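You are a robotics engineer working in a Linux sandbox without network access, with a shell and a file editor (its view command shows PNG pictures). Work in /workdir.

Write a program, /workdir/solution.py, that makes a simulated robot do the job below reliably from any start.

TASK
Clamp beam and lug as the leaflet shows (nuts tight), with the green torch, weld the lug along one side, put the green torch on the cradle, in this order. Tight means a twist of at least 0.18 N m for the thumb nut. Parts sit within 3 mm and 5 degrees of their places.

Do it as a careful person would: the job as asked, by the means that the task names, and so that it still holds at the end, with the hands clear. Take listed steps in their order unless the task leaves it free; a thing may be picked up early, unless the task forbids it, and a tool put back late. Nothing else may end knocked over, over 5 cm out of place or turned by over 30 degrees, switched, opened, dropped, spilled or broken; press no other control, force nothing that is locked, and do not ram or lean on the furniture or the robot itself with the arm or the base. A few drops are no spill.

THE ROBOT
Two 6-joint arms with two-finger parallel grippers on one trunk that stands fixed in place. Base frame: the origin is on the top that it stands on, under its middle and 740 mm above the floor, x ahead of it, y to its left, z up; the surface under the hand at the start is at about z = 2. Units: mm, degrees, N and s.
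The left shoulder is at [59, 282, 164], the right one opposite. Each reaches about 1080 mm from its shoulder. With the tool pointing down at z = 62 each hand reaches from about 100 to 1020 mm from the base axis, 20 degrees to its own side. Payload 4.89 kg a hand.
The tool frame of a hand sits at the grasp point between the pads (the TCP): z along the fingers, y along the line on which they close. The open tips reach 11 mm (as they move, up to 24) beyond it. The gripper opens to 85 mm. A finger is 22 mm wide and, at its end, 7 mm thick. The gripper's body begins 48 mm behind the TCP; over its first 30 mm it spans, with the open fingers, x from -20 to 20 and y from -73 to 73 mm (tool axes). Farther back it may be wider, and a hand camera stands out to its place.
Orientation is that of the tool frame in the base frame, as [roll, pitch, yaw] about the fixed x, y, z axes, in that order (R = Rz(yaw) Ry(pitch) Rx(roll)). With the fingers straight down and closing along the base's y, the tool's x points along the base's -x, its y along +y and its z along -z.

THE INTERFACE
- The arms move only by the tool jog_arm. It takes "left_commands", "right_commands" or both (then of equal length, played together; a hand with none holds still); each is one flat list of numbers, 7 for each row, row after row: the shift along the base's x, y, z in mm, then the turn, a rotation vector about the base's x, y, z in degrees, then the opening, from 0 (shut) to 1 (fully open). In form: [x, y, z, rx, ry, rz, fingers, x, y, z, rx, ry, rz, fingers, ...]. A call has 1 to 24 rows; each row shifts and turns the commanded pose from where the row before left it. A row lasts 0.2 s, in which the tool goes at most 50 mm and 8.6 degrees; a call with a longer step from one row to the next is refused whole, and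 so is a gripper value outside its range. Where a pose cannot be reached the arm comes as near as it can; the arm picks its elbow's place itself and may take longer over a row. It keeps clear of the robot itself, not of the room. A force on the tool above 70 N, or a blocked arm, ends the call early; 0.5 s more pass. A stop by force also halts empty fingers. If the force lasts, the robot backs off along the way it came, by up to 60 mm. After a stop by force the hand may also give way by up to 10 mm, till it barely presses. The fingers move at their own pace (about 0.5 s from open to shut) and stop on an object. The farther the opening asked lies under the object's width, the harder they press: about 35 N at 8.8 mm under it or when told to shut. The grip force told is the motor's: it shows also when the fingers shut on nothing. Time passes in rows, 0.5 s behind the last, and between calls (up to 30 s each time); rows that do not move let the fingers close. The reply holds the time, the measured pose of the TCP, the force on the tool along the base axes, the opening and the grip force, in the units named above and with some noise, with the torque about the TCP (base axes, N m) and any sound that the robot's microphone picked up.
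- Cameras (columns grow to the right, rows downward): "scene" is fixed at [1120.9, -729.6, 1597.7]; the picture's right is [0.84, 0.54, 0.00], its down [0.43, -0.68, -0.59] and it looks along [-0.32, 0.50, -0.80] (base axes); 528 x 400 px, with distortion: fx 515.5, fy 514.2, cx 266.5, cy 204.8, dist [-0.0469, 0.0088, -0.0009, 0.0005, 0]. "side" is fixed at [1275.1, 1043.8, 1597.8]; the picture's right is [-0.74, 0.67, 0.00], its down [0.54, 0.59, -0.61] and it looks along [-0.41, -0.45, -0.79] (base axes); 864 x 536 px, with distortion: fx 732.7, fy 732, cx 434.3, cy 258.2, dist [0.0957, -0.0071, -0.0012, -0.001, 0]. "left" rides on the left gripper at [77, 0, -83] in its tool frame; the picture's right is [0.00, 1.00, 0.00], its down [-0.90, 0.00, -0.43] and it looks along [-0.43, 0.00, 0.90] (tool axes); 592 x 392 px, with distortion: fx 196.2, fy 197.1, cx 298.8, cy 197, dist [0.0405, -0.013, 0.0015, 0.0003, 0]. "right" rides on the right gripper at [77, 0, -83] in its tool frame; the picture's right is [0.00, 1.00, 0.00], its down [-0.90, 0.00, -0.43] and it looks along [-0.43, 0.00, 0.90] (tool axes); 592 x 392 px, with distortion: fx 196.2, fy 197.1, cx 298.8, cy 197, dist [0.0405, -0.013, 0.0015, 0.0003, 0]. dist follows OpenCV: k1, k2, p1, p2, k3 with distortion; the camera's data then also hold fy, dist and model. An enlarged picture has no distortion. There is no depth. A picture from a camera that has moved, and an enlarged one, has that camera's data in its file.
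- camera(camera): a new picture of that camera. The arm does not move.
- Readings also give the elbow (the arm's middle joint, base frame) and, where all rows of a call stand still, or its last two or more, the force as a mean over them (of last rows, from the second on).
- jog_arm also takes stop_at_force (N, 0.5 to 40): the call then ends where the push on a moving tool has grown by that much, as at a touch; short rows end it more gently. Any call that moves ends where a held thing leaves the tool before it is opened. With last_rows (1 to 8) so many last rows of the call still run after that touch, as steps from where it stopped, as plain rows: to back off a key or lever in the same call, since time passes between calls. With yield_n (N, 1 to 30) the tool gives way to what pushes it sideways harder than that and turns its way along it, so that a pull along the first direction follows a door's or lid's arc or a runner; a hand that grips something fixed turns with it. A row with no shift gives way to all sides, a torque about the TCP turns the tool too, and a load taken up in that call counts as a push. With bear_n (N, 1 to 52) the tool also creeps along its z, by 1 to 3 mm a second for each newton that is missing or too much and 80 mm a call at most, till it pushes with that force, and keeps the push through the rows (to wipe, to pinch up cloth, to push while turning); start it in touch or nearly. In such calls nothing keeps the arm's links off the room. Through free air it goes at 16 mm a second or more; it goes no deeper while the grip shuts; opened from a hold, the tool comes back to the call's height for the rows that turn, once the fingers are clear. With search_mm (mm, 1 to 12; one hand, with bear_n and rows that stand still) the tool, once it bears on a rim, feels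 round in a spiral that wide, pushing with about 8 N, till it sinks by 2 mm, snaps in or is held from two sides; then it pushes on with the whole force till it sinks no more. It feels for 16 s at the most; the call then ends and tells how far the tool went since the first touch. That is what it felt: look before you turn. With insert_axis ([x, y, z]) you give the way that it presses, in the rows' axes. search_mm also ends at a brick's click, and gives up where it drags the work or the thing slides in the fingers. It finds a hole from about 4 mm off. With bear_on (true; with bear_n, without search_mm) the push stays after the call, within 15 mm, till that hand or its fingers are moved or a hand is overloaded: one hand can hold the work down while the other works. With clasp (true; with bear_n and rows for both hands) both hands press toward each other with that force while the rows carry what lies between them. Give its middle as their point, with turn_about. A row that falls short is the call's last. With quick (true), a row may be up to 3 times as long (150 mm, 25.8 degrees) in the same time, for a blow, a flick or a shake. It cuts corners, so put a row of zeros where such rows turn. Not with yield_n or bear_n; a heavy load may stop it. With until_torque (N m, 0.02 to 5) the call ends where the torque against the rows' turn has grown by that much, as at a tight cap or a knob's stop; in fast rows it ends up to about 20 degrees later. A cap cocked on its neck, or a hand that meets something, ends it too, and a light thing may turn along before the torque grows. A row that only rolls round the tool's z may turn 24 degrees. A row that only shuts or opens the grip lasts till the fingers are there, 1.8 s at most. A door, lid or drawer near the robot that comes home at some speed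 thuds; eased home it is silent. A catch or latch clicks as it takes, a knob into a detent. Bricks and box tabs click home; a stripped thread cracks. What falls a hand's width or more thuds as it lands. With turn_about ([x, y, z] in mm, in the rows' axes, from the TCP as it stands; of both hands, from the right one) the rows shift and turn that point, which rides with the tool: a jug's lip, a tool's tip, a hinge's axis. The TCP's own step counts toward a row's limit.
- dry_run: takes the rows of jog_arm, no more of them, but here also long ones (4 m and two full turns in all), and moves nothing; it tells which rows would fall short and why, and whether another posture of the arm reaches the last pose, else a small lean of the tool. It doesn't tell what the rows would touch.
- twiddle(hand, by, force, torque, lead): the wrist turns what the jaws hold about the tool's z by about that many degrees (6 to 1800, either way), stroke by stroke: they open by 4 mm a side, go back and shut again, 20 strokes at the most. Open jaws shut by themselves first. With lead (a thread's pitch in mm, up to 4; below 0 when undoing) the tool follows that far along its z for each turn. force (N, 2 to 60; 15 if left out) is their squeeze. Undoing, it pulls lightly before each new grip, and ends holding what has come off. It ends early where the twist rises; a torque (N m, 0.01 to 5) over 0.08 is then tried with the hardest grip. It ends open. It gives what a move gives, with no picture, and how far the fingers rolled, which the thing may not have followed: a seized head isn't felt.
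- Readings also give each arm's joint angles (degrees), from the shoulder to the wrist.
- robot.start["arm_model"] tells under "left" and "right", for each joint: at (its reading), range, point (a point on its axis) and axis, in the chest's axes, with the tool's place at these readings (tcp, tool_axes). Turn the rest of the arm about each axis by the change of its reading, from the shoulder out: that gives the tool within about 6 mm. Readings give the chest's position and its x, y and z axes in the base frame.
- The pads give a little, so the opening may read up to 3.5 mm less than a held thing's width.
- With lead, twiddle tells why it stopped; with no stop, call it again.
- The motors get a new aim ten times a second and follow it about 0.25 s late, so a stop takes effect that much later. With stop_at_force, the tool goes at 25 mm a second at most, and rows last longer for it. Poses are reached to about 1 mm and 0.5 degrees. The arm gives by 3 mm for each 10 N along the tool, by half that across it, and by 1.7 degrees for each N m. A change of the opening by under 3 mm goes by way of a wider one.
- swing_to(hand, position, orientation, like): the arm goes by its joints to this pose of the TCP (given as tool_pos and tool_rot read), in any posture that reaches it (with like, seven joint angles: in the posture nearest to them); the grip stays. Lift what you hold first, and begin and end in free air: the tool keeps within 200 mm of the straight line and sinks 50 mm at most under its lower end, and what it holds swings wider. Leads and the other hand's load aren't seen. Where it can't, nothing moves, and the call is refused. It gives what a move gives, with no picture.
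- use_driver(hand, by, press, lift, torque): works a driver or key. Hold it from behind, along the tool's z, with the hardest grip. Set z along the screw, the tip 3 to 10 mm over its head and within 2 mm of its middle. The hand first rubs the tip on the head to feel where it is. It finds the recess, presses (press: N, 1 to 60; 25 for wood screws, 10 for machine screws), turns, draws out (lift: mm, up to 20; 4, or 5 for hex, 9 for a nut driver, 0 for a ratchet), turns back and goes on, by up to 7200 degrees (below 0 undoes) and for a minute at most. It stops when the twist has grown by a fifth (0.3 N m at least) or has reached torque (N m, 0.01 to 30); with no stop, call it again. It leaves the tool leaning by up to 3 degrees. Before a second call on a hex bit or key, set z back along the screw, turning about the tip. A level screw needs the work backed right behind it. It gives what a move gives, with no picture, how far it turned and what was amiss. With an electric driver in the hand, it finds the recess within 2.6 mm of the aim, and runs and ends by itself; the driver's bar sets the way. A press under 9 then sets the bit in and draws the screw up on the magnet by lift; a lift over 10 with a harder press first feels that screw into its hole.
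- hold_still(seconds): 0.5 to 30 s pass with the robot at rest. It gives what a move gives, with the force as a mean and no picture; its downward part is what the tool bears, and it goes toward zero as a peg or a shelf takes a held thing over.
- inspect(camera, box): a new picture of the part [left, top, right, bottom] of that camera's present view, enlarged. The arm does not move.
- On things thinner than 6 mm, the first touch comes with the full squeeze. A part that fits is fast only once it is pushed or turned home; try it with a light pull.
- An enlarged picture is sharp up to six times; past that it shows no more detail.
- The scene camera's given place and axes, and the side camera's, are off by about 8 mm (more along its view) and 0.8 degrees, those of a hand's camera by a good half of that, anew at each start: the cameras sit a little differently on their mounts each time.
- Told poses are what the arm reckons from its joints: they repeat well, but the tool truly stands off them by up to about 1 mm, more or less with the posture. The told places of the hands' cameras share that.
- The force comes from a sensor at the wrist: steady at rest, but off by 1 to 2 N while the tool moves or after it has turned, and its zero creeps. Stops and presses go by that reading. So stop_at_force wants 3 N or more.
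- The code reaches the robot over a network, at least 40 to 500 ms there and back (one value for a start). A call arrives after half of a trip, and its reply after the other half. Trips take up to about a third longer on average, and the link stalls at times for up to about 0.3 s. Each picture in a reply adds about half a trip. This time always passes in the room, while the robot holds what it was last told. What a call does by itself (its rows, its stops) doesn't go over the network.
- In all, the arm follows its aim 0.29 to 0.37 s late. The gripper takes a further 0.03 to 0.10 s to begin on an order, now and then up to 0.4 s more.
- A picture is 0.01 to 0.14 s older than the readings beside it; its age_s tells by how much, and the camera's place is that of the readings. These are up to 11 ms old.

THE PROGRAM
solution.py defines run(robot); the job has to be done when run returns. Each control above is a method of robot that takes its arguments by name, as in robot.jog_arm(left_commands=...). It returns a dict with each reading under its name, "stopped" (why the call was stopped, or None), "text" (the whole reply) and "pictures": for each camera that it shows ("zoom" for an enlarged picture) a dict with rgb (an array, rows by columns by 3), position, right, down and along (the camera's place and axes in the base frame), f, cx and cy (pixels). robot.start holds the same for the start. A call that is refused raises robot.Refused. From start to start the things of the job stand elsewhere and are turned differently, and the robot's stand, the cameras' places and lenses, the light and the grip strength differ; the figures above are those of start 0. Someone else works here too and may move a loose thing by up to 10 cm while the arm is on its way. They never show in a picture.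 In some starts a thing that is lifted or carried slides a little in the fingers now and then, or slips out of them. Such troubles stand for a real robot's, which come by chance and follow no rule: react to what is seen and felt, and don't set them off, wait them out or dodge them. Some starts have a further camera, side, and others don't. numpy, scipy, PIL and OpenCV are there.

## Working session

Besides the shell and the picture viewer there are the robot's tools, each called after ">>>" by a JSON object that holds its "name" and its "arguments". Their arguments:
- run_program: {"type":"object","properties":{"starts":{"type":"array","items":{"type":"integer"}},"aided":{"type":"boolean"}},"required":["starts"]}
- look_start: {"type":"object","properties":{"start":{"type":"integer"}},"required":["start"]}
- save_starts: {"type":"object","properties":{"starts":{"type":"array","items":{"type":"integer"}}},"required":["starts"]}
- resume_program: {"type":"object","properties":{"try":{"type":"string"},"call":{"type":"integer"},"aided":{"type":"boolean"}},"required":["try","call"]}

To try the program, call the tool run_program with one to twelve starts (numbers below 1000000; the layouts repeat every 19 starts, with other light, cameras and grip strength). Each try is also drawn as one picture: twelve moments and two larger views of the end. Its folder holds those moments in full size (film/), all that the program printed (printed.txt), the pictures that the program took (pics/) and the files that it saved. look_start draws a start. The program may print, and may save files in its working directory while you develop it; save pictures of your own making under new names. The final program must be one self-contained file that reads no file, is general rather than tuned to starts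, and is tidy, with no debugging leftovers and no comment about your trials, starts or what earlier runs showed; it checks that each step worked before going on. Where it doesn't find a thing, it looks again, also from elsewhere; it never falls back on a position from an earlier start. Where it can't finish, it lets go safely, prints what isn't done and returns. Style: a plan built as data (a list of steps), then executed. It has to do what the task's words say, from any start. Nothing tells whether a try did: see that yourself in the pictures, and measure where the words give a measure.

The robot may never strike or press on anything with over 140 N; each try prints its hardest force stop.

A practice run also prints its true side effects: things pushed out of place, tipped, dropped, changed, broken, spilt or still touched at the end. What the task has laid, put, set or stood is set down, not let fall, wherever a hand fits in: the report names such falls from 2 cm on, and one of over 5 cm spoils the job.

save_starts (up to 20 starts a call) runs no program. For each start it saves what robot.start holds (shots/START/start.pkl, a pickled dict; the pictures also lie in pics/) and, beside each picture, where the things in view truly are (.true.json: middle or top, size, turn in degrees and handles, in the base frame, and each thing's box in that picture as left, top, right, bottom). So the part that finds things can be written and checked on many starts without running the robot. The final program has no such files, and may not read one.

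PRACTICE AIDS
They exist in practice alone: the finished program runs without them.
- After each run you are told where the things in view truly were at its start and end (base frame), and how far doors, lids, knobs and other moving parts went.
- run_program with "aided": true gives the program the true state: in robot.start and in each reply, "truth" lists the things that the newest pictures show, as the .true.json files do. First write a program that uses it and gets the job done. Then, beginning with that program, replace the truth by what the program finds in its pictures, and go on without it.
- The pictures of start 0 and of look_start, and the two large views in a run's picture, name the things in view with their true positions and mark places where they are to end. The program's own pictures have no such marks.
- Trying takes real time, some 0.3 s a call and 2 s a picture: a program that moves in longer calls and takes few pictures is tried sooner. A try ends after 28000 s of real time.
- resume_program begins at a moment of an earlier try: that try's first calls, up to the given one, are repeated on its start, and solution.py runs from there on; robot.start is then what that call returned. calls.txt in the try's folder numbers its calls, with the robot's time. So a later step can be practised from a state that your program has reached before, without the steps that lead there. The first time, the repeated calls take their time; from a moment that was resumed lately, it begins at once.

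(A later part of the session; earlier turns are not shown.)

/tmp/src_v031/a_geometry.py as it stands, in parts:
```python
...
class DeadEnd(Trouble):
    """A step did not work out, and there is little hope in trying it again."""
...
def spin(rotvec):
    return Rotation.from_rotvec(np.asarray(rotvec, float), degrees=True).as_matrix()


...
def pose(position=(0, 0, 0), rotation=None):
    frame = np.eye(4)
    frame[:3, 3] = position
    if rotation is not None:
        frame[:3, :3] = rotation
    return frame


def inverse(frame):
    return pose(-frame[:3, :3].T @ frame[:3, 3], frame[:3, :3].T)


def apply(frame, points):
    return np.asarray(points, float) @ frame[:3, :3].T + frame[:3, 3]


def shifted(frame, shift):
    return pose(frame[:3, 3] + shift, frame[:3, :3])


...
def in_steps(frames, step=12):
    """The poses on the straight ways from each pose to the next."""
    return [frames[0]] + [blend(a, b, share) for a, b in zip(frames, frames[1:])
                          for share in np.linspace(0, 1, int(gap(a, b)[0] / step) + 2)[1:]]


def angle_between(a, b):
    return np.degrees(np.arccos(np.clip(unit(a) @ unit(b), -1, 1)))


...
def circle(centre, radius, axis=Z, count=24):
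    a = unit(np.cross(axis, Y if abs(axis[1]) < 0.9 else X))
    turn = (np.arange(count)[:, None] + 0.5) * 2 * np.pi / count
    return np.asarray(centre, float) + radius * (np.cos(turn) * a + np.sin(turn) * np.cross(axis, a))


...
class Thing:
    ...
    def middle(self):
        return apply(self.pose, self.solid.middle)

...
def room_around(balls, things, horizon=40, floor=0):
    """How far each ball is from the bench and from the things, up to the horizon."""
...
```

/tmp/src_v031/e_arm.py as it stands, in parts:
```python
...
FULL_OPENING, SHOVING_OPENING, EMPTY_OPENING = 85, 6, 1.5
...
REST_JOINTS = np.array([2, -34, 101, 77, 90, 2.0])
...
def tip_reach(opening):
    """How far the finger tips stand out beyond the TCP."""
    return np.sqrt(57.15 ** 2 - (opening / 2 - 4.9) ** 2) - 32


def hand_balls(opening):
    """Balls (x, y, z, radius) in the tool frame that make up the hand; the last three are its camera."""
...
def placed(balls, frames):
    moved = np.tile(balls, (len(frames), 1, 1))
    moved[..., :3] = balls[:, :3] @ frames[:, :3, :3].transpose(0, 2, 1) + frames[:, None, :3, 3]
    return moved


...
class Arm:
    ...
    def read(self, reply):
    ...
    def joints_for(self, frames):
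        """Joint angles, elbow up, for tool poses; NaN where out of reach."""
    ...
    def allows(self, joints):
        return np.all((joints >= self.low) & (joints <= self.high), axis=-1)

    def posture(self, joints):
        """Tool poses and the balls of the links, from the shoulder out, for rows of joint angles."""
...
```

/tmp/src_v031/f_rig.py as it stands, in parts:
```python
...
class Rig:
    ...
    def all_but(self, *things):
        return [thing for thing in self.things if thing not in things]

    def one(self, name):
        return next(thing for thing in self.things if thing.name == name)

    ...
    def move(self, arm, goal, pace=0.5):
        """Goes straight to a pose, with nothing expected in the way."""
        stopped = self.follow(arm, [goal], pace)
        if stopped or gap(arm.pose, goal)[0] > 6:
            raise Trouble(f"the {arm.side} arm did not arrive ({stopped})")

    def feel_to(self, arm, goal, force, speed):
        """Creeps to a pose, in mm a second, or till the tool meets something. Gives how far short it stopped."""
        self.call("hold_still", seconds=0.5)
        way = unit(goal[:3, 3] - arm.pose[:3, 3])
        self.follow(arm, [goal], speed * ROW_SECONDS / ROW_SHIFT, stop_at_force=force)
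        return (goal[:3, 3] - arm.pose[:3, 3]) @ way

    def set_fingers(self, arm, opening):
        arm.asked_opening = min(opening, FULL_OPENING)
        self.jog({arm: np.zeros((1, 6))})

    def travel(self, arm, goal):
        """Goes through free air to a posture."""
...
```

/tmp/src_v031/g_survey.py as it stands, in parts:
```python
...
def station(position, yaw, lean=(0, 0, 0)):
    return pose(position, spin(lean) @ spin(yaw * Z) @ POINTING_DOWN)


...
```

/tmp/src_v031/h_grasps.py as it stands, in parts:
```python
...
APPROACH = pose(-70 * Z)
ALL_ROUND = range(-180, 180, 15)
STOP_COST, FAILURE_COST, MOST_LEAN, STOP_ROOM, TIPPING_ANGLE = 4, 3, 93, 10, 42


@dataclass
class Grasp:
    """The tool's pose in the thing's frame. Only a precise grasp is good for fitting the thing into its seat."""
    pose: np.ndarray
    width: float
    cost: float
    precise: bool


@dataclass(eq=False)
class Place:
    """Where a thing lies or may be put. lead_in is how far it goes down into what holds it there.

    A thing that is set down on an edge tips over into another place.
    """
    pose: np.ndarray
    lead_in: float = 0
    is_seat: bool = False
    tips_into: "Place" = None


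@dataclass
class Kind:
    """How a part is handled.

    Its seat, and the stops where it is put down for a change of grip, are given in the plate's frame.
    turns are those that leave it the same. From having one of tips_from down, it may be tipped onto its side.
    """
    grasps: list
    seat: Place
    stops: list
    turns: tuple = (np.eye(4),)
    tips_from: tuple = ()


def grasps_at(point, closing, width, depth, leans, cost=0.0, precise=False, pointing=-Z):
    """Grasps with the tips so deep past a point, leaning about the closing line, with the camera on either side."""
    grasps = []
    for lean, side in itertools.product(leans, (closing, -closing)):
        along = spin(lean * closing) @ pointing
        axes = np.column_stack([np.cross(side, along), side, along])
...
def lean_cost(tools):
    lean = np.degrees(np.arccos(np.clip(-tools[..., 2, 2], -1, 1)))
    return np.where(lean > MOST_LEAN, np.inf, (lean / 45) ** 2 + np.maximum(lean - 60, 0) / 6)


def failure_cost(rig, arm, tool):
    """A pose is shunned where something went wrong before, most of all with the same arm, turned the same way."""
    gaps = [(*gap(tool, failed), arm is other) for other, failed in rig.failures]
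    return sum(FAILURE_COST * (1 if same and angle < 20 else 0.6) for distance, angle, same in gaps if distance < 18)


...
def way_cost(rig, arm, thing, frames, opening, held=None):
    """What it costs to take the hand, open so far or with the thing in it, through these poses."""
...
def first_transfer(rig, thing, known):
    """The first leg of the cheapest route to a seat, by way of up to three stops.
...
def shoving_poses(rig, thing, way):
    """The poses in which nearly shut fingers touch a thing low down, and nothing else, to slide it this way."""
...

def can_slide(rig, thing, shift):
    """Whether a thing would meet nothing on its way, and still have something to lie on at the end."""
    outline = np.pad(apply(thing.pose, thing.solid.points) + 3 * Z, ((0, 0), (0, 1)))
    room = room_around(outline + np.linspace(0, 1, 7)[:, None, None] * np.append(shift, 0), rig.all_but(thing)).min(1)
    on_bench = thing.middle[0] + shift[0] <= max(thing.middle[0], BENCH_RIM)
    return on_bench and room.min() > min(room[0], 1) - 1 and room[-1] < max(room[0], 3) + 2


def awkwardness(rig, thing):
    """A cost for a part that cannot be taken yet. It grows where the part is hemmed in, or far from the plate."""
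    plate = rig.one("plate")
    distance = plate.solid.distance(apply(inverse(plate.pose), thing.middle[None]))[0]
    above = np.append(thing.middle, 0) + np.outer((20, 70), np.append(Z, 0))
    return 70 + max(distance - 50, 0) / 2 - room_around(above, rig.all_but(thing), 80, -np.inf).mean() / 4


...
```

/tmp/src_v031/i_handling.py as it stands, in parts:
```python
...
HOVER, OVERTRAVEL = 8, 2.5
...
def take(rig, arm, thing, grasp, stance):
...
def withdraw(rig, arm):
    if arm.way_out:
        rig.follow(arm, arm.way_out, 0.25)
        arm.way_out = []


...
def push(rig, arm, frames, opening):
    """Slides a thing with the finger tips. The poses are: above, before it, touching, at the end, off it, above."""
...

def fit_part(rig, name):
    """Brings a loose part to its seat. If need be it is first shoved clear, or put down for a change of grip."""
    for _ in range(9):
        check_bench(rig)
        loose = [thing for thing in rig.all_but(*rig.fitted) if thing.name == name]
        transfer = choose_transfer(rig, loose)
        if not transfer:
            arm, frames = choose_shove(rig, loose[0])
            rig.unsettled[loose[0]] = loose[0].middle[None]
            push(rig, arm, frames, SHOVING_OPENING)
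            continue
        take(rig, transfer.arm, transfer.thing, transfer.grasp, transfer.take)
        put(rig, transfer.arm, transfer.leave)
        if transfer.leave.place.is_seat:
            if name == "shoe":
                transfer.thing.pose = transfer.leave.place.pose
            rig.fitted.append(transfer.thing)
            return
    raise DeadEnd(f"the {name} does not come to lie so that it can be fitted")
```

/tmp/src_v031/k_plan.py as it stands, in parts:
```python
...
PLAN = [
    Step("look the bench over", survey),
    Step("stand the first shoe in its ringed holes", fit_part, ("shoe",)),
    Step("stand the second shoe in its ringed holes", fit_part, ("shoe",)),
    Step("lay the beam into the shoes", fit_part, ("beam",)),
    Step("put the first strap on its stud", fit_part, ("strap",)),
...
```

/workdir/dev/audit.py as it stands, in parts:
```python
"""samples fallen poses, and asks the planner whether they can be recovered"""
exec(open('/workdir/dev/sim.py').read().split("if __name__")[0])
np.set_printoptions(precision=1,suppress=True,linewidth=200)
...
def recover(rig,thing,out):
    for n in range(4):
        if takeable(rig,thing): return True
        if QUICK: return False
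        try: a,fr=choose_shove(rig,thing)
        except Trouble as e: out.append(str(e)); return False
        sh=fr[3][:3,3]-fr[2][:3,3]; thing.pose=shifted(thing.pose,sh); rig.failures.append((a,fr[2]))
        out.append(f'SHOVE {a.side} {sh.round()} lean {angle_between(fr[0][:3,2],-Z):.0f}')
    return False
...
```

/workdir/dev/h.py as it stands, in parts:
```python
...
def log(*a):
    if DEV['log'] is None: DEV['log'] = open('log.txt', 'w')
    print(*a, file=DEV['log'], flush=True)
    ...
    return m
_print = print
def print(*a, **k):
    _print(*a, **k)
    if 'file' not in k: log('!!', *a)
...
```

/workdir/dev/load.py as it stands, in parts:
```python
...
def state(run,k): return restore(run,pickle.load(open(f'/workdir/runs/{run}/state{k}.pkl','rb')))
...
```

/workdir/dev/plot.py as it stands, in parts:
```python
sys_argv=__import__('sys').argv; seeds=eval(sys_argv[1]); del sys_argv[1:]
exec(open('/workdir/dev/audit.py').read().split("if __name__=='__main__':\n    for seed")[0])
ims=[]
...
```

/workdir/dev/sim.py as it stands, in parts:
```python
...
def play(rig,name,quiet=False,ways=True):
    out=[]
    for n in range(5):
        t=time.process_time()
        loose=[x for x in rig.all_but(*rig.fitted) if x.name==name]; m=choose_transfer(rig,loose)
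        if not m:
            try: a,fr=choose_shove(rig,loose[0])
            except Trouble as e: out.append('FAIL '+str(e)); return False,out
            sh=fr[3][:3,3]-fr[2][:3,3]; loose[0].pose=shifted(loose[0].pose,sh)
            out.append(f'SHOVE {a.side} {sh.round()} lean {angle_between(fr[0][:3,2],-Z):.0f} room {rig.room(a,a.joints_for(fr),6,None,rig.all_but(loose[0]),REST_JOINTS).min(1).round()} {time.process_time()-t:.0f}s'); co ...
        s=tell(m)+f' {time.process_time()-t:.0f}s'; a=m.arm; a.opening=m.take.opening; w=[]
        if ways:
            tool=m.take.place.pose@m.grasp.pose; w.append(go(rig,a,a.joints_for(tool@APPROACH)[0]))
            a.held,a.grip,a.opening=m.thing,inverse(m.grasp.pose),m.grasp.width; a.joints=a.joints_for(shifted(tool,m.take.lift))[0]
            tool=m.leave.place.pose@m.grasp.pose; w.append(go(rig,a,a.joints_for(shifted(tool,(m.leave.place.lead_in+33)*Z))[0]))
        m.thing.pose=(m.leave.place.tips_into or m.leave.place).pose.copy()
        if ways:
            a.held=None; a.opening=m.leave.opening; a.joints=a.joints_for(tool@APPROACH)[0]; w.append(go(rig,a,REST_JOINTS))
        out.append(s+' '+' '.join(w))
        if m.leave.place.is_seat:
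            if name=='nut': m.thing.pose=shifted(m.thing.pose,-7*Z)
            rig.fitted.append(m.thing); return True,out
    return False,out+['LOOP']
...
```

View /workdir/dev/t.png

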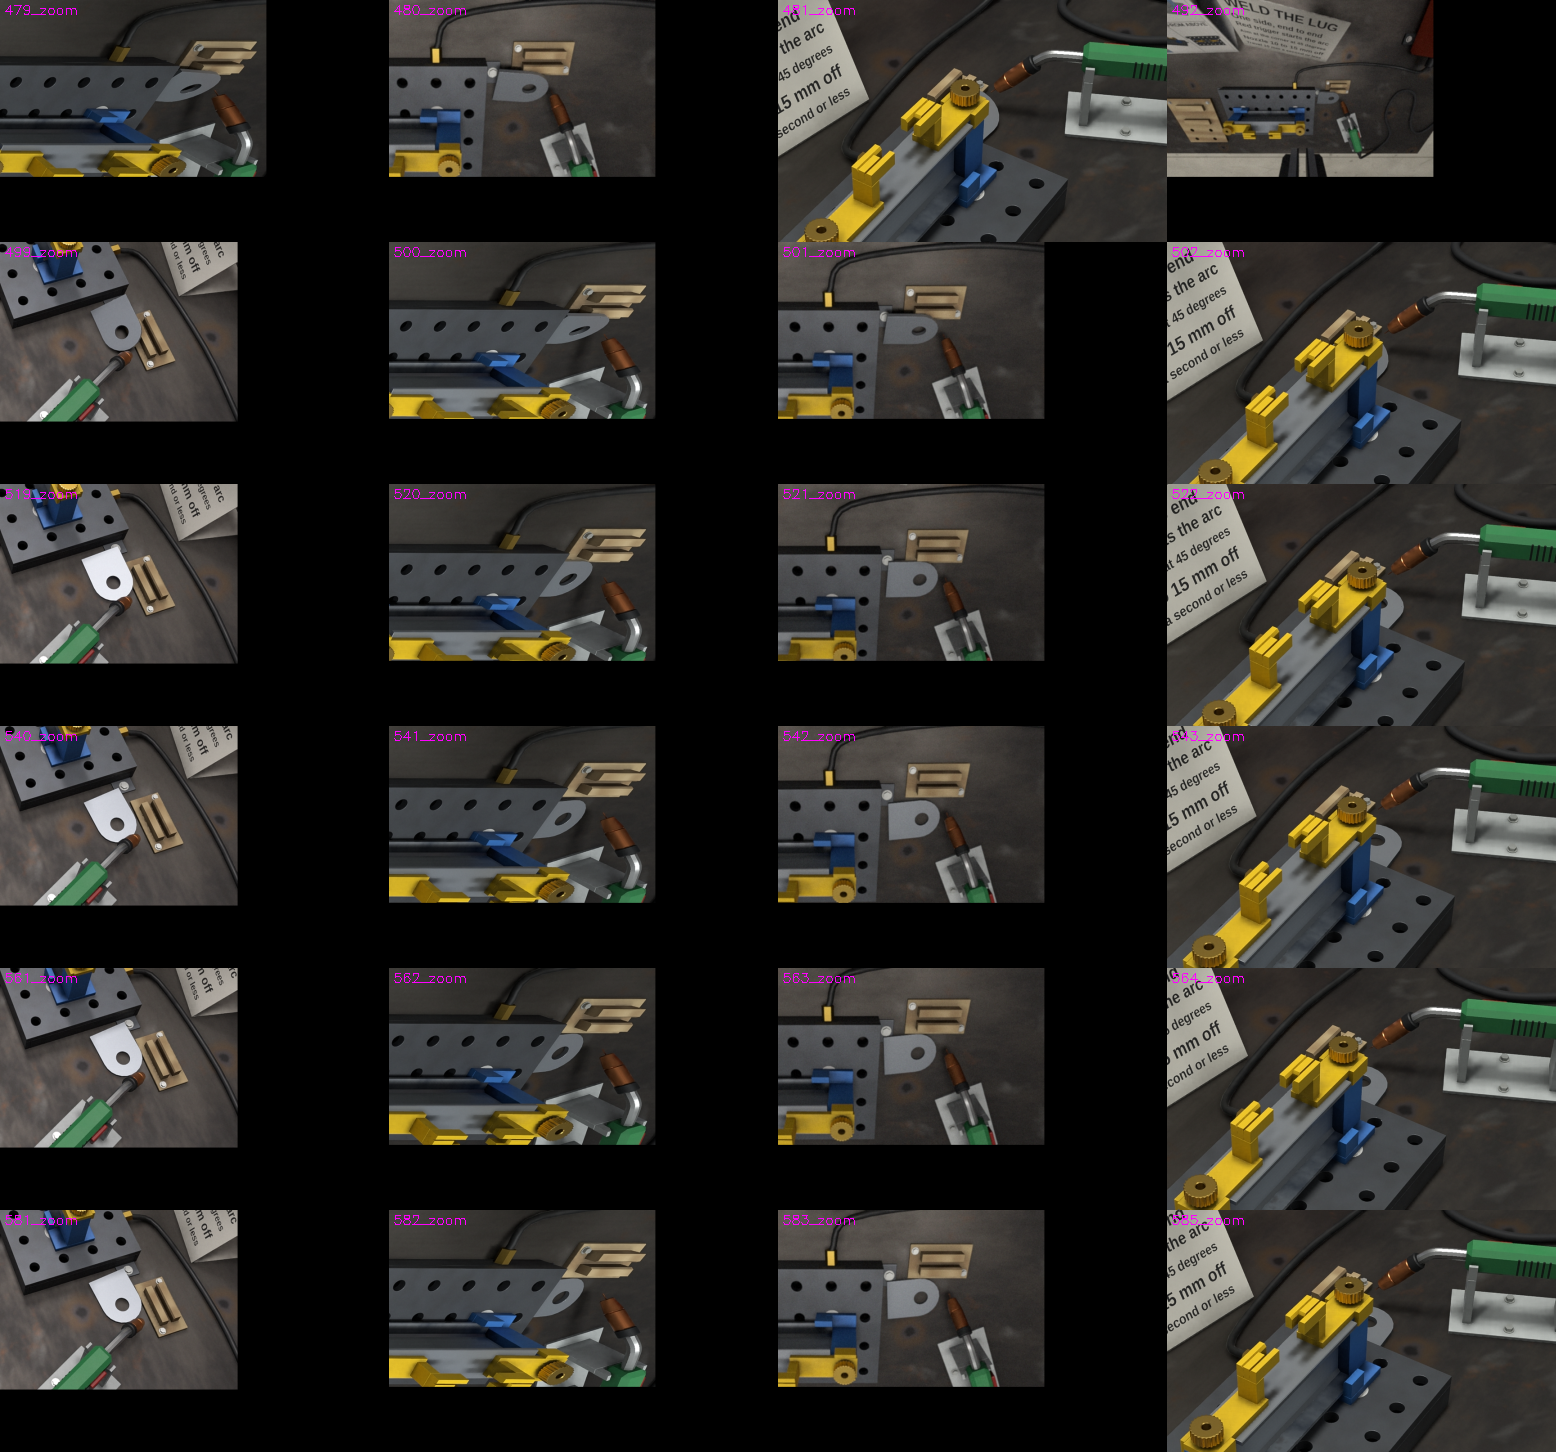

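```bash
cd /workdir && cat dev/load.py; grep -n "push(\|shoving_way\|shove_cost\|shoving_poses\|choose_shove" src/*.py; sed -n '/^def restore_signs/,$p;/^def sign_push/,/^def restore/p' src/j_weld.py | head -70; grep -n "def station" -A8 src/*.py; grep -n "def room_around" -A22 src/a_geometry.py; ls dev/st127; tail -3 runs/030_start14{1,3,5}/log.txt | cut -c1-200
```

```text
import pickle,time,glob,json,sys
for _f in sorted(glob.glob('/workdir/src/*.py')): exec(compile(open(_f).read(),_f,'exec'))
exec(open('/workdir/dev/draw.py').read())
def heading(frame): return np.degrees(np.arctan2(frame[1, 0], frame[0, 0]))
def wrap(angle): return (angle + 180) % 360 - 180
class Fake:
    def __init__(s,start): s.start=start
def start_of(s): return pickle.load(open(f'/workdir/shots/{s}/start.pkl','rb'))
def truth_of(s):
    seen={}
    for f in glob.glob(f'/workdir/shots/{s%19}/pics/*.true.json'):
        for t in json.load(open(f))['things']: seen[(t['name'],tuple(t.get('centre',t.get('top'))))]=t
    return [t for k,t in sorted(seen.items())]
def survey_of(run):
    d=pickle.load(open(f'{run}/survey.pkl','rb'))
    rig=Rig(Fake(d['start']))
    for a in rig.arms.values(): a.joints=REST_JOINTS.copy(); a.pose=a.posture(REST_JOINTS)[0][0]
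    return rig,[View(e['camera'],e['picture'],e['balls']).mounted(np.eye(4)) for e in d['log']]
def versus(t,s,key):
    T=min([x for x in truth_of(s) if key in x['name']],key=lambda x:np.linalg.norm(np.array(x['centre'])-t.middle))
    return f"{(t.middle-T['centre']).round(1)} yaw {wrap(heading(t.pose)+180-T['yaw']):.0f} tilt {angle_between(t.pose[:3,2],Z):.0f}/{T['tilt']}"
def add_lead(rig):
    if rig.things and not any(t.name=='earth lead' for t in rig.things): rig.things.append(Thing('earth lead',FEET_AND_EARTH_LEAD,pose(rig.one('plate').pose[:3,3])@turn_by(90)))
def world(run):
    rig,views=survey_of(run)
    rig.mounts,T=pickle.load(open(run+'/world.pkl','rb'))
    rig.things=[Thing(n,PLATE if n=='plate' else SEARCHES[n][0],p) for n,p in T]; add_lead(rig)
    for v in views: v.mounted(rig.mounts[v.camera])
    return rig,views
def tell(m):
    a,b=m.take.place.pose@m.grasp.pose,m.leave.place.pose@m.grasp.pose
    return f"{m.thing.name} {m.thing.middle[:2].round()} {m.arm.side[0]} w{m.grasp.width:.0f} {'' if m.leave.place.is_seat else 'STOP'} to {m.thing.at(m.leave.place.pose).middle.round()} dn{-m.leave.place.pose[2,:3].round(1)} cost {m.cost:.1f} ({m.take.cost:.1f} {m.leave.cost:.1f}) lean {angle_between(a[:3,2],-Z):.0f} {angle_between(b[:3,2],-Z):.0f}"
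def why(rig,arm,thing,place,g,spare=5):
    tool=place@g.pose
    joints = arm.joints_for([tool, blend(tool, tool @ APPROACH, 0.3), tool @ APPROACH, shifted(tool, (55) * Z)])
    head=f'{arm.side[0]} w{g.width:.0f} lean {angle_between(tool[:3,2],-Z):.0f} q{joints[0].round()}'
    if not arm.allows(joints).all(): return head+' joints'
    b=arm.balls(joints,g.width+2*spare)[:,5:]
    out=[]
    for t in rig.all_but(thing)+[None]:
        r=room_around(b,[t] if t else [])
        k=np.unravel_index(r.argmin(),r.shape)
        out.append((round(float(r.min())-0.1*(t is None),1),t.name if t else 'bench',int(k[0]),int(k[1]+5-35)))
    return f"{head} {sorted(out)[:2]} {rig.room(arm, joints, g.width+2*spare, None, rig.all_but(thing), REST_JOINTS).min(1)[:2].round()}"
def restore(run,s):
    rig=Rig(Fake(pickle.load(open(f'/workdir/runs/{run}/first.pkl','rb'))))
    rig.mounts,rig.homes=s['mounts'],s['homes']
    rig.things=[Thing(n,{'plate': PLATE, 'earth lead': FEET_AND_EARTH_LEAD}.get(n) or SEARCHES[n][0],p) for n,p in s['things']]; add_lead(rig)
    rig.fitted=[rig.things[k] for k in s['fitted']]; rig.unsettled={rig.things[k]:v for k,v in s.get('unsettled',{}).items()}
    for side,a in rig.arms.items():
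        h,a.grip,a.held_width,a.held_from,a.asked_opening,a.way_out,a.pose,a.opening=s['arms'][side]
        a.held=None if h is None else rig.things[h]; a.joints=a.joints_for(a.pose)[0]; a.aim=a.pose
    return rig
def unpack(rig,packed):
    return [View(e['camera'],dict(e['picture'],rgb=cv2.imdecode(e['jpg'],1)),e['balls']).mounted(rig.mounts[e['camera']]) for e in packed]
def moment(run,k):
    d=pickle.load(open(f'/workdir/runs/{run}/m{k:03d}.pkl','rb'))
    rig=restore(run,d['state']); return rig,unpack(rig,d['views']),rig.things[d['index']],d
def bench(run,k,key='state'):
    d=pickle.load(open(f'/workdir/runs/{run}/b{k:03d}.pkl','rb'))
    rig=restore(run,d[key]); return rig,unpack(rig,d['views'])
def state(run,k): return restore(run,pickle.load(open(f'/workdir/runs/{run}/state{k}.pkl','rb')))
def crop(v,things,others,centre,radius,H=300,label=''):
    p,dep=v.project(centre); r=radius*v.focal/dep; sc=H/2/r
    M=np.array([[sc,0,H*0.755-sc*p[0]],[0,sc,H/2-sc*p[1]]])
    im=cv2.warpAffine(v.rgb[...,::-1].copy(),M,(int(H*1.51),H),flags=cv2.INTER_CUBIC)
    for t in things:
        i=v.visible_edges(t,[*things,*others])
        if not len(i): continue
        px,_=v.project(apply(t.pose,t.solid.points[i])); _,_,m,c,ps=v.match_edges(t,i,0.8)
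        for q,ok in zip(px@M[:,:2].T+M[:,2],(np.abs(m)<np.maximum(0.8,1.1*ps))&(c>0.25)):
            cv2.circle(im,tuple((q*16).round().astype(int)),16,((0,255,0) if t is things[0] else (255,255,0)) if ok else (0,0,255),-1,cv2.LINE_AA,4)
    cv2.putText(im,label+' '+v.camera,(4,14),0,0.5,(255,0,255),1)
    return im
src/h_grasps.py:192:def shoulder_push(rig, arm, joints):
src/h_grasps.py:204:            + 0.3 * (joints[0, 5] / 170) ** 2 + shoulder_push(rig, arm, joints) / 30)
src/h_grasps.py:334:def shoving_poses(rig, thing, way):
src/h_grasps.py:353:def shoving_way(touch, way, length):
src/h_grasps.py:358:def shove_cost(rig, arm, thing, frames):
src/h_grasps.py:382:def choose_shove(rig, thing):
src/h_grasps.py:387:        touches = list(itertools.product(rig.arms.values(), shoving_poses(rig, thing, way))) if lengths else []
src/h_grasps.py:389:            costs = [shove_cost(rig, arm, thing, shoving_way(touch, way, length)) for arm, touch in touches]
src/h_grasps.py:396:                options.append((min(costs) + onward, arm, shoving_way(touch, way, length)))
src/i_handling.py:201:def push(rig, arm, frames, opening):
src/i_handling.py:221:            arm, frames = choose_shove(rig, loose[0])
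src/i_handling.py:223:            push(rig, arm, frames, SHOVING_OPENING)
src/j_weld.py:132:    push(rig, *ways[np.argmin(costs)], FULL_OPENING)
def restore_signs(rig):
    """The left shoulder shoves the card when the arm reaches far to the left."""
    for _ in range(3):
        check_signs(rig)
        shoved = [thing for thing in rig.things
                  if thing.name in SIGNS and gap(thing.pose, rig.homes[thing.name])[0] > SIGN_TOLERANCE]
        if not shoved:
            return
        push_back(rig, shoved[0])
    raise Trouble(f"the {shoved[0].name} does not go back to its place")
src/g_survey.py:12:def station(position, yaw, lean=(0, 0, 0)):
src/g_survey.py-13-    return pose(position, spin(lean) @ spin(yaw * Z) @ POINTING_DOWN)
src/g_survey.py-14-
src/g_survey.py-15-
src/g_survey.py-16-STATIONS = {"left": [station((540, 380, 290), -90, (18, 0, 0)), station((530, 320, 290), 80, (18, 0, 0)),
src/g_survey.py-17-                     station((530, 400, 370), 125, (38, 26, 0)), station((590, 270, 290), 160, (0, 8, 0))],
src/g_survey.py-18-            "right": [station((540, -150, 300), -90), station((550, -130, 300), 90, (-5, 0, 0)),
src/g_survey.py-19-                      station((500, 130, 290), 90, (20, 0, 0)), station((590, 70, 290), 150, (12, 8, 0))]}
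src/g_survey.py-20-
210:def room_around(balls, things, horizon=40, floor=0):
211-    """How far each ball is from the bench and from the things, up to the horizon."""
212-    flat = balls.reshape(-1, 4)
213-    room = np.minimum(flat[:, 2] - flat[:, 3] - floor, horizon)
214-    for thing in things:
215-        local = apply(inverse(thing.pose), flat[:, :3])
216-        beyond = np.maximum(thing.solid.lows.min(0) - local, local - thing.solid.highs.max(0)).max(1)
217-        near = np.flatnonzero(beyond - flat[:, 3] < room)
218-        if len(near):
219-            room[near] = np.minimum(room[near], thing.solid.distance(local[near]) - flat[near, 3])
220-    return room.reshape(balls.shape[:-1])
first.pkl
state5.pkltail: option used in invalid context -- 3
```

```bash
cd /workdir && cat src/j_weld.py src/g_survey.py
```

```text
# ---------------------------------------------------------------- welding, and tidying up

STANDOFF, STAND_BACK, WELD_SPEED, NOZZLE_SAG = 12.5, 40, 5.5, 1.2
SEAM_END, OVERLAP, BEAD_RIPPLE, NOZZLE_DRIFT = LUG_HALF_LENGTH + 1, 13, 1.2, 2.5
TRIGGER_GRASP = grasps_at((-37, -0.7, 0), Y, 31.5, 9, (30,))[1]
TRIGGER_FREE, TRIGGER_PRESSED = 54, 29
SIGN_TOLERANCE = 25


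def seam_frame(rig):
    """The middle of the corner on the lug's far side: x towards the lug, y along the corner, z up."""
    lug = rig.one("lug").pose
    outward = unit(lug[:3, 1] * [1, 1, 0] * np.sign(lug[0, 1]))
    return pose(np.append(lug[:2, 3], BEAM_TOP) + LUG_HALF_THICKNESS * outward,
                np.column_stack([-outward, np.cross(outward, Z), Z]))


def torch_at_seam(rig, along, standoff):
    """The torch's pose with its nozzle aimed at 45 degrees into the corner."""
    return seam_frame(rig) @ pose(along * Y + NOZZLE_SAG * Z - NOZZLE_END - standoff * NOZZLE_WAY)


def bare_places(rig):
    """The places along the corner that show no bead. A bead is rippled, where the bare corner is smooth."""
    arm, seam = rig.arms["left"], seam_frame(rig)
    lookout = shifted(torch_at_seam(rig, 60, 25), 60 * Z) @ pose(rotation=spin(6 * Y))
    rig.travel(arm, arm.joints_for(lookout @ inverse(arm.grip))[0])
    measure_grip(rig, arm)
    view = rig.look(arm.side, seam[:3, 3], 40)
    places = np.arange(-30, 31, 5)
    patch = grid((-1.5, -2.5), (1.5, 2.5), 0.25) @ [X + Z, Y] + 2.2 * (Z - X)
    ripples = {}
    for place in places:
        points = apply(seam, patch + place * Y)
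        if view.shows(points.reshape(-1, 3), rig.things).all():
            tone = cv2.remap(view.tone, np.float32(view.project(points)[0]), None, cv2.INTER_LINEAR).mean(2)
            ripples[place] = np.std(tone - ndimage.gaussian_filter1d(tone, 4, axis=1)) - view.grain
    if len(ripples) < len(places) - 3:
        raise Trouble("the corner to be welded cannot be seen")
    return places[np.interp(places, list(ripples), list(ripples.values())) < BEAD_RIPPLE]


def take_torch(rig):
    """Takes the torch by the back of its handle; one that has fallen over goes back to its cradle first."""
    arm, torch, grasp = rig.arms["left"], rig.one("torch"), KINDS["torch"].grasps[0]
    check_bench(rig)
    for _ in range(2):
        stance = best_stance(rig, arm, torch, Place(torch.pose, KINDS["torch"].seat.lead_in), grasp)
        if stance.place:
            return take(rig, arm, torch, grasp, stance)
        fit_part(rig, "torch")
        rig.fitted.remove(torch)
    raise Trouble("the left hand cannot take the torch")


def lay_bead(rig, begin, end):
    """The left hand guides the torch; the right one goes along with it and pinches the trigger.

    The pinch is light, so as not to twist the torch. Gives how far the nozzle has drifted from its aim all the same.
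    """
    holder, helper = rig.arms["left"], rig.arms["right"]
    torch, start = holder.held, torch_at_seam(rig, begin, STANDOFF)
    rig.travel(holder, holder.joints_for(torch_at_seam(rig, begin, STAND_BACK) @ inverse(holder.grip))[0])
    line_up(rig, holder, start)
    rig.set_fingers(helper, TRIGGER_FREE)
    rig.travel(helper, helper.joints_for(shifted(torch.pose @ TRIGGER_GRASP.pose, 50 * Z))[0])
    line_up(rig, holder, start)

    count = int(np.ceil((end - begin) / (WELD_SPEED * ROW_SECONDS)))
    rows = np.zeros((4 + count, 6))
    rows[0, :3] = apply(start, NOZZLE_END) - apply(torch.pose, NOZZLE_END)
    rows[4:, :3] = seam_frame(rig)[:3, 1] * (end - begin) / count
    try:
        if rig.feel_to(helper, torch.pose @ TRIGGER_GRASP.pose, 6, 15) > 2.5:
            raise Trouble("the fingers met something on their way to the trigger")
        helper.asked_opening = TRIGGER_PRESSED
        for part in np.array_split(rows, int(np.ceil(len(rows) / ROWS_IN_CALL))):
            stopped = rig.jog({holder: part, helper: part})["stopped"]
            if stopped or abs(helper.opening - TRIGGER_GRASP.width) > 1.8:
                raise Trouble(f"the weld was cut short ({stopped})")
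    finally:
        rig.set_fingers(helper, TRIGGER_FREE)
        helper.way_out = [shifted(helper.pose, 50 * Z)]
    withdraw(rig, helper)
    aimed = apply(torch.pose, NOZZLE_END)
    measure_grip(rig, holder)
    drift = np.linalg.norm(apply(torch.pose, NOZZLE_END) - aimed)
    rig.park(helper)
    rig.move(holder, torch_at_seam(rig, end, STAND_BACK) @ inverse(holder.grip), 0.2)
    return drift


def weld(rig):
    """Welds what is bare of the corner, till the bead is seen to run from end to end."""
    take_torch(rig)
    for _ in range(3):
        bare = bare_places(rig)
        if not len(bare):
            return
        begin, end = max(bare[0] - OVERLAP, -SEAM_END), min(bare[-1] + OVERLAP, SEAM_END)
        if lay_bead(rig, begin, end) > NOZZLE_DRIFT:
            lay_bead(rig, begin, end)
    raise DeadEnd("the bead does not run from end to end")


def hang_up_torch(rig):
    arm = rig.arms["left"]
    if arm.held:
        put(rig, arm, replace(arm.held_from, place=free_seats(rig, "torch")[0]))
    else:
        check_bench(rig)
        if max(gap(rig.one("torch").pose, rig.homes["torch"])) > 4:
            fit_part(rig, "torch")


def pushing_way(sign, home, height, lean):
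    """Tool poses that set the open finger tips on a sign's face, slide it nearly home, and leave it."""
    face = sign.solid.points[sign.solid.points[:, 2] > height - 4, 0].max()
    touch = station((face, 0, height), 0, lean * Y) @ pose([-11, 0, -tip_reach(FULL_OPENING)])
    return [sign.pose @ pose([12, 0, 100]) @ touch, sign.pose @ pose(12 * X) @ touch, sign.pose @ touch,
            home @ pose(10 * X) @ touch, home @ pose(25 * X) @ touch, home @ pose([25, 0, 100]) @ touch]


def push_back(rig, sign):
    ways = [(arm, pushing_way(sign, rig.homes[sign.name], height, lean))
            for arm in rig.arms.values() for height, lean in ((22, 30), (40, 32), (60, 36), (65, 30))]
    costs = [way_cost(rig, arm, sign, frames, FULL_OPENING) for arm, frames in ways]
    if min(costs) == np.inf:
        raise Trouble(f"no hand can reach the {sign.name}")
    push(rig, *ways[np.argmin(costs)], FULL_OPENING)


def restore_signs(rig):
    """The left shoulder shoves the card when the arm reaches far to the left."""
    for _ in range(3):
        check_signs(rig)
        shoved = [thing for thing in rig.things
                  if thing.name in SIGNS and gap(thing.pose, rig.homes[thing.name])[0] > SIGN_TOLERANCE]
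        if not shoved:
            return
        push_back(rig, shoved[0])
    raise Trouble(f"the {shoved[0].name} does not go back to its place")


# ---------------------------------------------------------------- looking the bench over

CLEAR, SURE, PLAUSIBLE = 0.68, 0.58, 0.45
HAND_MOUNT_PLAY = np.array([5, 5, 6, 0.6, 0.6, 0.6])
FIXED_MOUNT_PLAY = np.array([8, 8, 18, 0.9, 0.9, 0.9])
VIEW_PLAY = (0.3, 0.3, 0.3, 0.04, 0.04, 0.04)
PARTS = ("beam", "shoe", "shoe", "strap", "strap", "nut", "nut", "lug", "torch")


def station(position, yaw, lean=(0, 0, 0)):
    return pose(position, spin(lean) @ spin(yaw * Z) @ POINTING_DOWN)


STATIONS = {"left": [station((540, 380, 290), -90, (18, 0, 0)), station((530, 320, 290), 80, (18, 0, 0)),
                     station((530, 400, 370), 125, (38, 26, 0)), station((590, 270, 290), 160, (0, 8, 0))],
            "right": [station((540, -150, 300), -90), station((550, -130, 300), 90, (-5, 0, 0)),
                      station((500, 130, 290), 90, (20, 0, 0)), station((590, 70, 290), 150, (12, 8, 0))]}


def by_edges(levels, period, colour=None, rest=np.eye(4)):
    return lambda rig, views, thing: standing_guesses(views, thing.solid, levels, period, colour, rest)


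def by_paint(colour):
    def guesses(rig, views, thing):
        others = rig.all_but(thing, *rig.unsettled)
        blobs = [blob for blob in colour_blobs(views, colour, others)[:3] if len(blob) > 100]
        for blob in blobs:
            yield from tumbled_guesses(views, thing.solid, colour, blob, others)
    return guesses


def by_falling(rig, views, thing):
    if thing in rig.unsettled:
        others = rig.all_but(*rig.unsettled)
        yield from shaken_guesses(views, thing, pose(thing.middle), (4, 4, 4, 15, 15, 10), others)
        for scatter in (30, 60, 110):
            yield from fallen_guesses(views, thing.solid, rig.unsettled[thing], scatter, others)


def by_host(host, offset, scatter):
    def guesses(rig, views, thing):
        frame = rig.one(host).pose @ offset
        yield from (frame, rig.one(host).pose @ turn_by(180) @ offset)
        frame = rig.homes.get(thing.name, frame)
        yield from shaken_guesses(views, thing.at(frame), frame, scatter, rig.all_but(thing, *rig.unsettled))
    return guesses


SEARCHES = {
    "leaflet": (LEAFLET, [by_edges([0, 265], 360)]),
    "card": (CARD, [by_edges([0, 169], 360)]),
    "welder": (WELDER, [by_host("earth lead", WELDER_ON_LEAD, (30, 30, 0, 0, 0, 10)), by_edges([20, 280], 360, "red")]),
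    "board": (BOARD, [by_edges([14, 28], 360)]),
    "holder": (HOLDER, [by_edges([8, 26], 180)]),
    "cradle": (CRADLE, [by_edges([4], 180)]),
    "beam": (BEAM, [by_edges([80], 180), by_edges([46], 180, rest=resting(BEAM, Y)), by_falling]),
    "shoe": (SHOE, [by_paint("blue"), by_falling]),
    "strap": (STRAP, [by_paint("yellow"), by_falling]),
    "nut": (NUT, [by_edges([floor + NUT_HEIGHT], 1, "brass", pose(floor * Z)) for floor in (0, PLATE_TOP, 14)]
            + [by_edges([13], 1, "brass", resting(NUT, Z)), by_falling]),
    "lug": (LUG, [by_host("holder", LUG_IN_HOLDER, (20, 1.5, 0.5, 8, 3, 2)),
                  by_edges([6], 360, rest=resting(LUG, Y)), by_falling]),
    "torch": (TORCH, [by_host("cradle", TORCH_IN_CRADLE, (15, 2, 3, 25, 3, 3)), by_falling]),
}


def find(rig, views, thing, needed=PLAUSIBLE):
    """Searches the pictures for a thing, and notes it among the known things if they bear it out so well."""
    guesses = (guess for search in SEARCHES[thing.name][1] for guess in search(rig, views, thing))
    if thing.pose is not None:
        guesses = itertools.chain([thing.pose], guesses)
    play = FREE if thing.name in PARTS else STANDING
    score, found = best_fit(views, thing, guesses, play, rig.all_but(thing, *rig.unsettled), max(needed, SURE))
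    if score > needed:
        thing.pose = shifted(found, -min(apply(found, thing.solid.corners)[:, 2].min(), 0) * Z)
        rig.things = [*rig.all_but(thing), thing]
        rig.unsettled.pop(thing, None)
        rig.homes.setdefault(thing.name, thing.pose)
    return score > needed


def overview(rig):
    """The bench from the hands at rest and, half by half, from the fixed cameras."""
    for side in ("right", "left"):
        rig.park(rig.arms[side])
    views = [rig.look("left"), rig.look("right")]
    return views + [rig.look(camera, np.array([450, y, 70]), 350)
                    for camera in rig.finders if camera not in rig.arms for y in (-90, 380)]


def tour(rig, offset=(0, 0, 0)):
    """Pictures of the bench from all cameras, those on the hands at several stations."""
    views = overview(rig)
    for side, stations in STATIONS.items():
        arm = rig.arms[side]
        rig.set_fingers(arm, FULL_OPENING)
        for frame in stations:
            rig.travel(arm, arm.joints_for(shifted(frame, offset * arm.mirror))[0])
            views.append(rig.look(side))
        rig.park(arm)
    return views


def find_all(rig, views, things):
    """Finds the things, if need be with further pictures from elsewhere."""
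    for offset, needed in ((None, 0.62), ((0, 0, 0), 0.56), ((40, 40, 30), 0.52), ((-50, 10, 20), 0.48)):
        if offset and things:
            views = views[-8:] + tour(rig, offset)
        things = [thing for thing in things
                  if not find(rig, views, thing, needed if thing in rig.unsettled else PLAUSIBLE)]
    if things:
        raise DeadEnd(f"the {things[0].name} is nowhere to be seen")


def calibrate(rig, views, landmarks, share):
    """Works out how the cameras sit on their mounts, from things that stand level on the bench."""
    plays = {camera: share * (HAND_MOUNT_PLAY if camera in rig.arms else FIXED_MOUNT_PLAY) for camera in rig.mounts}
    corrections = fit(views, dict.fromkeys(landmarks, STANDING), others=rig.things, reaches=(6, 5, 4, 3, 2, 1.5, 1, 1),
                      view_play=VIEW_PLAY, mount_plays=plays)
    rig.mounts = {camera: mount @ corrections[camera] for camera, mount in rig.mounts.items()}
    for view in views:
        view.mounted(rig.mounts[view.camera])


def survey(rig):
    """Finds the plate, tunes the cameras on it, and then finds everything else."""
    rig.things, rig.homes = [], {}
    views = tour(rig)
    plate = Thing("plate", PLATE, standing_guesses(views[:1], PLATE, [PLATE_TOP], 180)[0])
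    calibrate(rig, views, [plate], 1)
    holes_apart = [plate.pose @ pose([x, y, 0]) for x in range(-100, 101, 50) for y in (-50, 0, 50)]
    plate.pose = max(holes_apart, key=lambda frame: support(views, plate.at(frame))[0])
    if support(views, plate)[0] < SURE:
        rig.mounts = dict.fromkeys(rig.mounts, np.eye(4))
        raise Trouble("the plate is nowhere to be seen")
    fittings = [Thing("earth lead", FEET_AND_EARTH_LEAD, plate.pose @ turn_by(yaw)) for yaw in (0, 180)]
    rig.things = [plate, max(fittings, key=lambda thing: support(views, thing, [plate], 2)[0])]
    for name in ("leaflet", "card", "board"):
        find(rig, views, Thing(name, SEARCHES[name][0], None))
    calibrate(rig, views, [thing for thing in rig.things if thing.name in ("plate", "board")], 0.3)
    find_all(rig, views, [Thing(name, SEARCHES[name][0], None) for name in ("welder", "holder", "cradle")])
    find_all(rig, views, [Thing(name, SEARCHES[name][0], None) for name in PARTS])
```

```bash
cd /workdir && cat dev/ed.py; python - <<'E'
p='src/h_grasps.py'; s=open(p).read()
a=s.index("def shoving_poses(rig, thing, way):"); b=s.index("def can_slide(")
s=s[:a]+'''@dataclass
class Touch:
    """Nearly shut fingers at a thing, having come towards it from the side or from above."""
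    arm: Arm
    pose: np.ndarray
    towards: np.ndarray
    cost: float

    def shoving_way(self, shift):
        frames = [shifted(self.pose, by) for by in (-7 * self.towards, 0 * shift, shift, shift - 4 * self.towards)]
        return [frames[0] @ APPROACH, *frames, frames[-1] @ APPROACH]


def touches_at(rig, thing, aim, towards, cost):
    """The touches in which the finger tips, on their way to an aim, meet a thing and nothing else."""
    tools = np.array([station(aim, side + roll, lean * spin(side * Z) @ Y) for lean in (5, 20, 35, 48, 60)
                      for side in range(0, 360, 15) for roll in range(0, 360, 90)])
    tools = tools @ pose((4 - tip_reach(SHOVING_OPENING)) * Z)
    hand = hand_balls(SHOVING_OPENING)
    balls = placed(hand, tools)
    shifts = np.tile(np.append(-(thing.solid.radius + 40) * towards, 0), (len(tools), 1, 1))
    shifts[:, 0, 2] += aim[2] - np.min(balls[..., 2] - balls[..., 3], axis=1)
    for _ in range(12):
        ahead = room_around(balls[:, hand[:, 3] < 6] + shifts, [thing], 30, -np.inf).min(1)
        shifts[:, 0, :3] += np.outer(ahead, towards)
    tools[:, :3, 3] += shifts[:, 0, :3]
    tools = tools[(ahead < 0.5) & (room_around(balls + shifts, rig.all_but(thing), 2).min(1) > 1)]
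    return [Touch(arm, tool, towards, cost)
            for arm in rig.arms.values() for tool in tools[arm.allows(arm.joints_for(tools))]]


def touches_behind(rig, thing, way):
    heights = apply(thing.pose, thing.solid.corners)[:, 2]
    low_down = np.append(thing.middle[:2], heights.min() + np.clip(0.4 * np.ptp(heights), 3, 7))
    return [touch for aside in (0, -8, 8)
            for touch in touches_at(rig, thing, low_down + aside * np.cross(Z, way), way, abs(aside) / 8)]


def touches_on_top(rig, thing):
    offsets = [0 * X, *circle(0 * Z, 0.4 * thing.solid.radius, Z, 6)]
    touches = [touch for offset in offsets
               for touch in touches_at(rig, thing, thing.middle + offset, -Z, 2 * offset.any())]
    return [touch for _, touch in best_touches(rig, thing, touches, 0 * X, 80)]


def shove_cost(rig, thing, touch, shift):
    arm, frames = touch.arm, touch.shoving_way(shift)
    if way_cost(rig, arm, thing, frames[1:4:2], SHOVING_OPENING) == np.inf:
        return np.inf
    return (way_cost(rig, arm, None, in_steps(frames[:2], 24), SHOVING_OPENING)
            + way_cost(rig, arm, thing, in_steps(frames[2:]), SHOVING_OPENING)
            + touch.cost + lean_cost(touch.pose) + failure_cost(rig, arm, touch.pose))


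def best_touches(rig, thing, touches, shift, count):
    """So many of the touches, each with its cost, as are best for sliding a thing by a shift."""
    costs = [shove_cost(rig, thing, touch, shift) for touch in touches]
    return [(costs[k], touches[k]) for k in np.argsort(costs)[:count] if costs[k] < np.inf]


'''+s[b:]
a=s.index("def choose_shove(rig, thing):")
s=s[:a]+'''def choose_shove(rig, thing):
    """The touch and the shift that leave a hemmed-in part where it is easiest to take."""
    options, known, lying, on_top = [], {}, thing.pose, touches_on_top(rig, thing)
    for way in spin(np.outer(np.arange(0, 360, 22.5), Z)) @ rig.one("plate").pose[:3, 0]:
        shifts = list(itertools.takewhile(lambda shift: can_slide(rig, thing, shift), np.outer(SHOVE_LENGTHS, way)))
        touches = on_top + touches_behind(rig, thing, way) if shifts else []
        for shift in shifts:
            ranked = best_touches(rig, thing, touches, shift, 30)
            touches = [touch for _, touch in ranked]
            for cost, touch in ranked[:1]:
                thing.pose = shifted(lying, shift)
                transfer = first_transfer(rig, thing, known)
                options.append((cost + (transfer.cost if transfer else awkwardness(rig, thing)), touch, shift))
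                thing.pose = lying
    if not options:
        raise DeadEnd(f"no hand can get at the {thing.name} as it lies")
    return min(options, key=lambda option: option[0])[1:]
'''
s=s.replace("ALL_ROUND = range(-180, 180, 15)\n","ALL_ROUND = range(-180, 180, 15)\nSHOVE_LENGTHS = (14, 24, 50, 90, 140)\n")
open(p,'w').write(s)

p='src/i_handling.py'; s=open(p).read()
a=s.index("def push(rig"); b=s.index("def fit_part(")
s=s[:a]+'''def push(rig, arm, frames, opening):
    """Slides a thing with the finger tips. The poses are: above, near it, touching, at the end, off it, above.

    Tips that come down on top of the thing press on it, and drag it along.
    """
    rig.set_fingers(arm, opening)
    rig.failures.append((arm, frames[2]))
    rig.travel(arm, arm.joints_for(frames[0])[0])
    arm.way_out = frames[:1]
    near, touching, end = frames[1:4]
    if rig.feel_to(arm, near, 8, 20) < 3:
        if near[2, 3] > touching[2, 3] + 1:
            rig.feel_to(arm, shifted(touching, -OVERTRAVEL * Z), 4, 8)
            rig.move(arm, shifted(arm.pose, -OVERTRAVEL * Z))
            end = shifted(end, (arm.aim[2, 3] - end[2, 3]) * Z)
        else:
            rig.feel_to(arm, touching, 12, 18)
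        rig.feel_to(arm, end, 12, 18)
        arm.way_out = [arm.pose @ inverse(frames[3]) @ frame for frame in frames[4:]]
    withdraw(rig, arm)


'''+s[b:]
s=s.replace('''            arm, frames = choose_shove(rig, loose[0])
''','''            touch, shift = choose_shove(rig, loose[0])
''').replace("push(rig, arm, frames, SHOVING_OPENING)","push(rig, touch.arm, touch.shoving_way(shift), SHOVING_OPENING)")
open(p,'w').write(s)

p='dev/sim.py'; s=open(p).read()
s=s.replace("try: a,fr=choose_shove(rig,loose[0])","try: tc,sh=choose_shove(rig,loose[0]); a,fr=tc.arm,tc.shoving_way(sh)").replace("f'SHOVE {a.side}","f'{\"DRAG\" if tc.towards[2] < -0.5 else \"SHOVE\"} c{tc.cost} {a.side}")
open(p,'w').write(s)
p='dev/audit.py'; s=open(p).read()
s=s.replace("try: a,fr=choose_shove(rig,thing)","try: tc,sh=choose_shove(rig,thing); a,fr=tc.arm,tc.shoving_way(sh)").replace("f'SHOVE {a.side}","f'{\"DRAG\" if tc.towards[2] < -0.5 else \"SHOVE\"} c{tc.cost} {a.side}")
open(p,'w').write(s)
p='dev/h.py'; s=open(p).read()
s=s.replace("_print = print\n",'''_shove = choose_shove
def choose_shove(rig, thing):
    t = time.process_time(); tc, sh = _shove(rig, thing)
    log(f" PLAN {'DRAG' if tc.towards[2] < -0.5 else 'PUSH'} {tc.arm.side} c{tc.cost} by {sh.round()} at {tc.pose[:3,3].round()} lean {angle_between(tc.pose[:3,2],-Z):.0f} {time.process_time()-t:.0f}s")
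    return tc, sh
_print = print
''',1)
open(p,'w').write(s)
E
cat > /tmp/g1.py <<'E'
exec(open('/workdir/dev/sim.py').read().split("if __name__")[0])
np.set_printoptions(precision=1,suppress=True,linewidth=200)
c=sys.argv[1]
if c=='156':
    rig=state('026_start118',8); lug=rig.one('lug')
    R=spin(5*Z)@spin(-90*X); lug.pose=pose(np.array([448,377,3])-R@lug.solid.middle,R)
else:
    rig=state('030_start'+c,9); lug=rig.one('lug')
    for a in rig.arms.values(): a.joints=REST_JOINTS.copy(); a.pose=a.posture(REST_JOINTS)[0][0]; a.held=None
print(c,lug.middle,-lug.pose[2,:3],*play(rig,'lug')[1],sep='\n  ')
E
nproc; for c in 156 141 143 145; do (OMP_NUM_THREADS=1 timeout 560 python /tmp/g1.py $c > /tmp/g1_$c.txt 2>&1 &) ; done; sleep 5; while pgrep -f g1.py >/dev/null; do sleep 3; done; cat /tmp/g1_*.txt
```

```text
def sub(p,*pairs):
    p='/workdir/'+p; s=open(p).read()
    for a,b in pairs:
        assert a in s,(p,a)
        s=s.replace(a,b)
    open(p,'w').write(s)
def between(p,a,b,new):
    p='/workdir/'+p; s=open(p).read()
    i=s.index(a); j=s.index(b,i+1) if b else len(s)
    open(p,'w').write(s[:i]+new+s[j:])
2
141
  [258.6 411.   29.2]
  [ 0.9 -0.5 -0. ]
  DRAG c0 left [ 35. -35.   0.] lean 20 room [40.  6. 40.] 38s
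  DRAG c0 left [ 17. -17.   0.] lean 20 room [40. 15. 40.] 52s
  DRAG c0 left [ 34. -83.   0.] lean 20 room [40.  3. 40.] 58s
  lug [345. 275.] l w6 STOP to [390. 510.  49.] dn[ 0.  0. -1.] cost 15.4 (9.4 0.5) lean 64 30 1s 3 9(6s) 2
  lug [390. 510.] l w6  to [490. 250. 173.] dn[ 0. -0. -1.] cost 0.6 (0.0 0.5) lean 0 0 0s 2 7(5s) 2
143
  [137.4 218.4   3.2]
  [-0.  1. -0.]
  DRAG c0 left [22. -9. -0.] lean 35 room [ 6.  6. 40.] 28s
  DRAG c2 left [24. -0. -0.] lean 35 room [15.  6. 40.] 25s
  DRAG c2 left [50. -0. -0.] lean 48 room [15.  6. 40.] 33s
  DRAG c0 left [ 83. -34.  -0.] lean 20 room [40.  6. 40.] 76s
  lug [317. 175.] l w64 STOP to [660.  80.   3.] dn[-0.  1. -0.] cost 21.0 (2.7 2.8) lean 0 0 4s 2 10(4s) 2
  LOOP
145
  [518.5 429.4 136.3]
  [ 0.1  1.  -0.1]
  lug [518. 429.] l w64 STOP to [390. 409.  49.] dn[-0. -0. -1.] cost 8.0 (1.1 1.5) lean 41 45 0s 2 7(4s) 2
  lug [390. 409.] l w6  to [490. 150. 173.] dn[-0. -0. -1.] cost 0.4 (0.0 0.4) lean 0 0 0s 2 7(4s) 2
156
  [448. 377.   3.]
  [-0.  1. -0.]
  DRAG c0 left [140.   0.  -0.] lean 5 room [40.  6. 40.] 62s
  lug [588. 377.] l w64 STOP to [660. -21.   3.] dn[-0.  1.  0.] cost 20.8 (2.8 2.7) lean 0 0 3s 3 7(5s) 2
  lug [660. -21.] l w64 STOP to [390. 409.  49.] dn[-0. -0. -1.] cost 10.3 (3.5 1.3) lean 45 45 0s 2 10(5s) 2
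  lug [390. 409.] l w6  to [490. 149. 173.] dn[-0. -0. -1.] cost 0.4 (0.1 0.4) lean 0 0 0s 2 7(6s) 2
```

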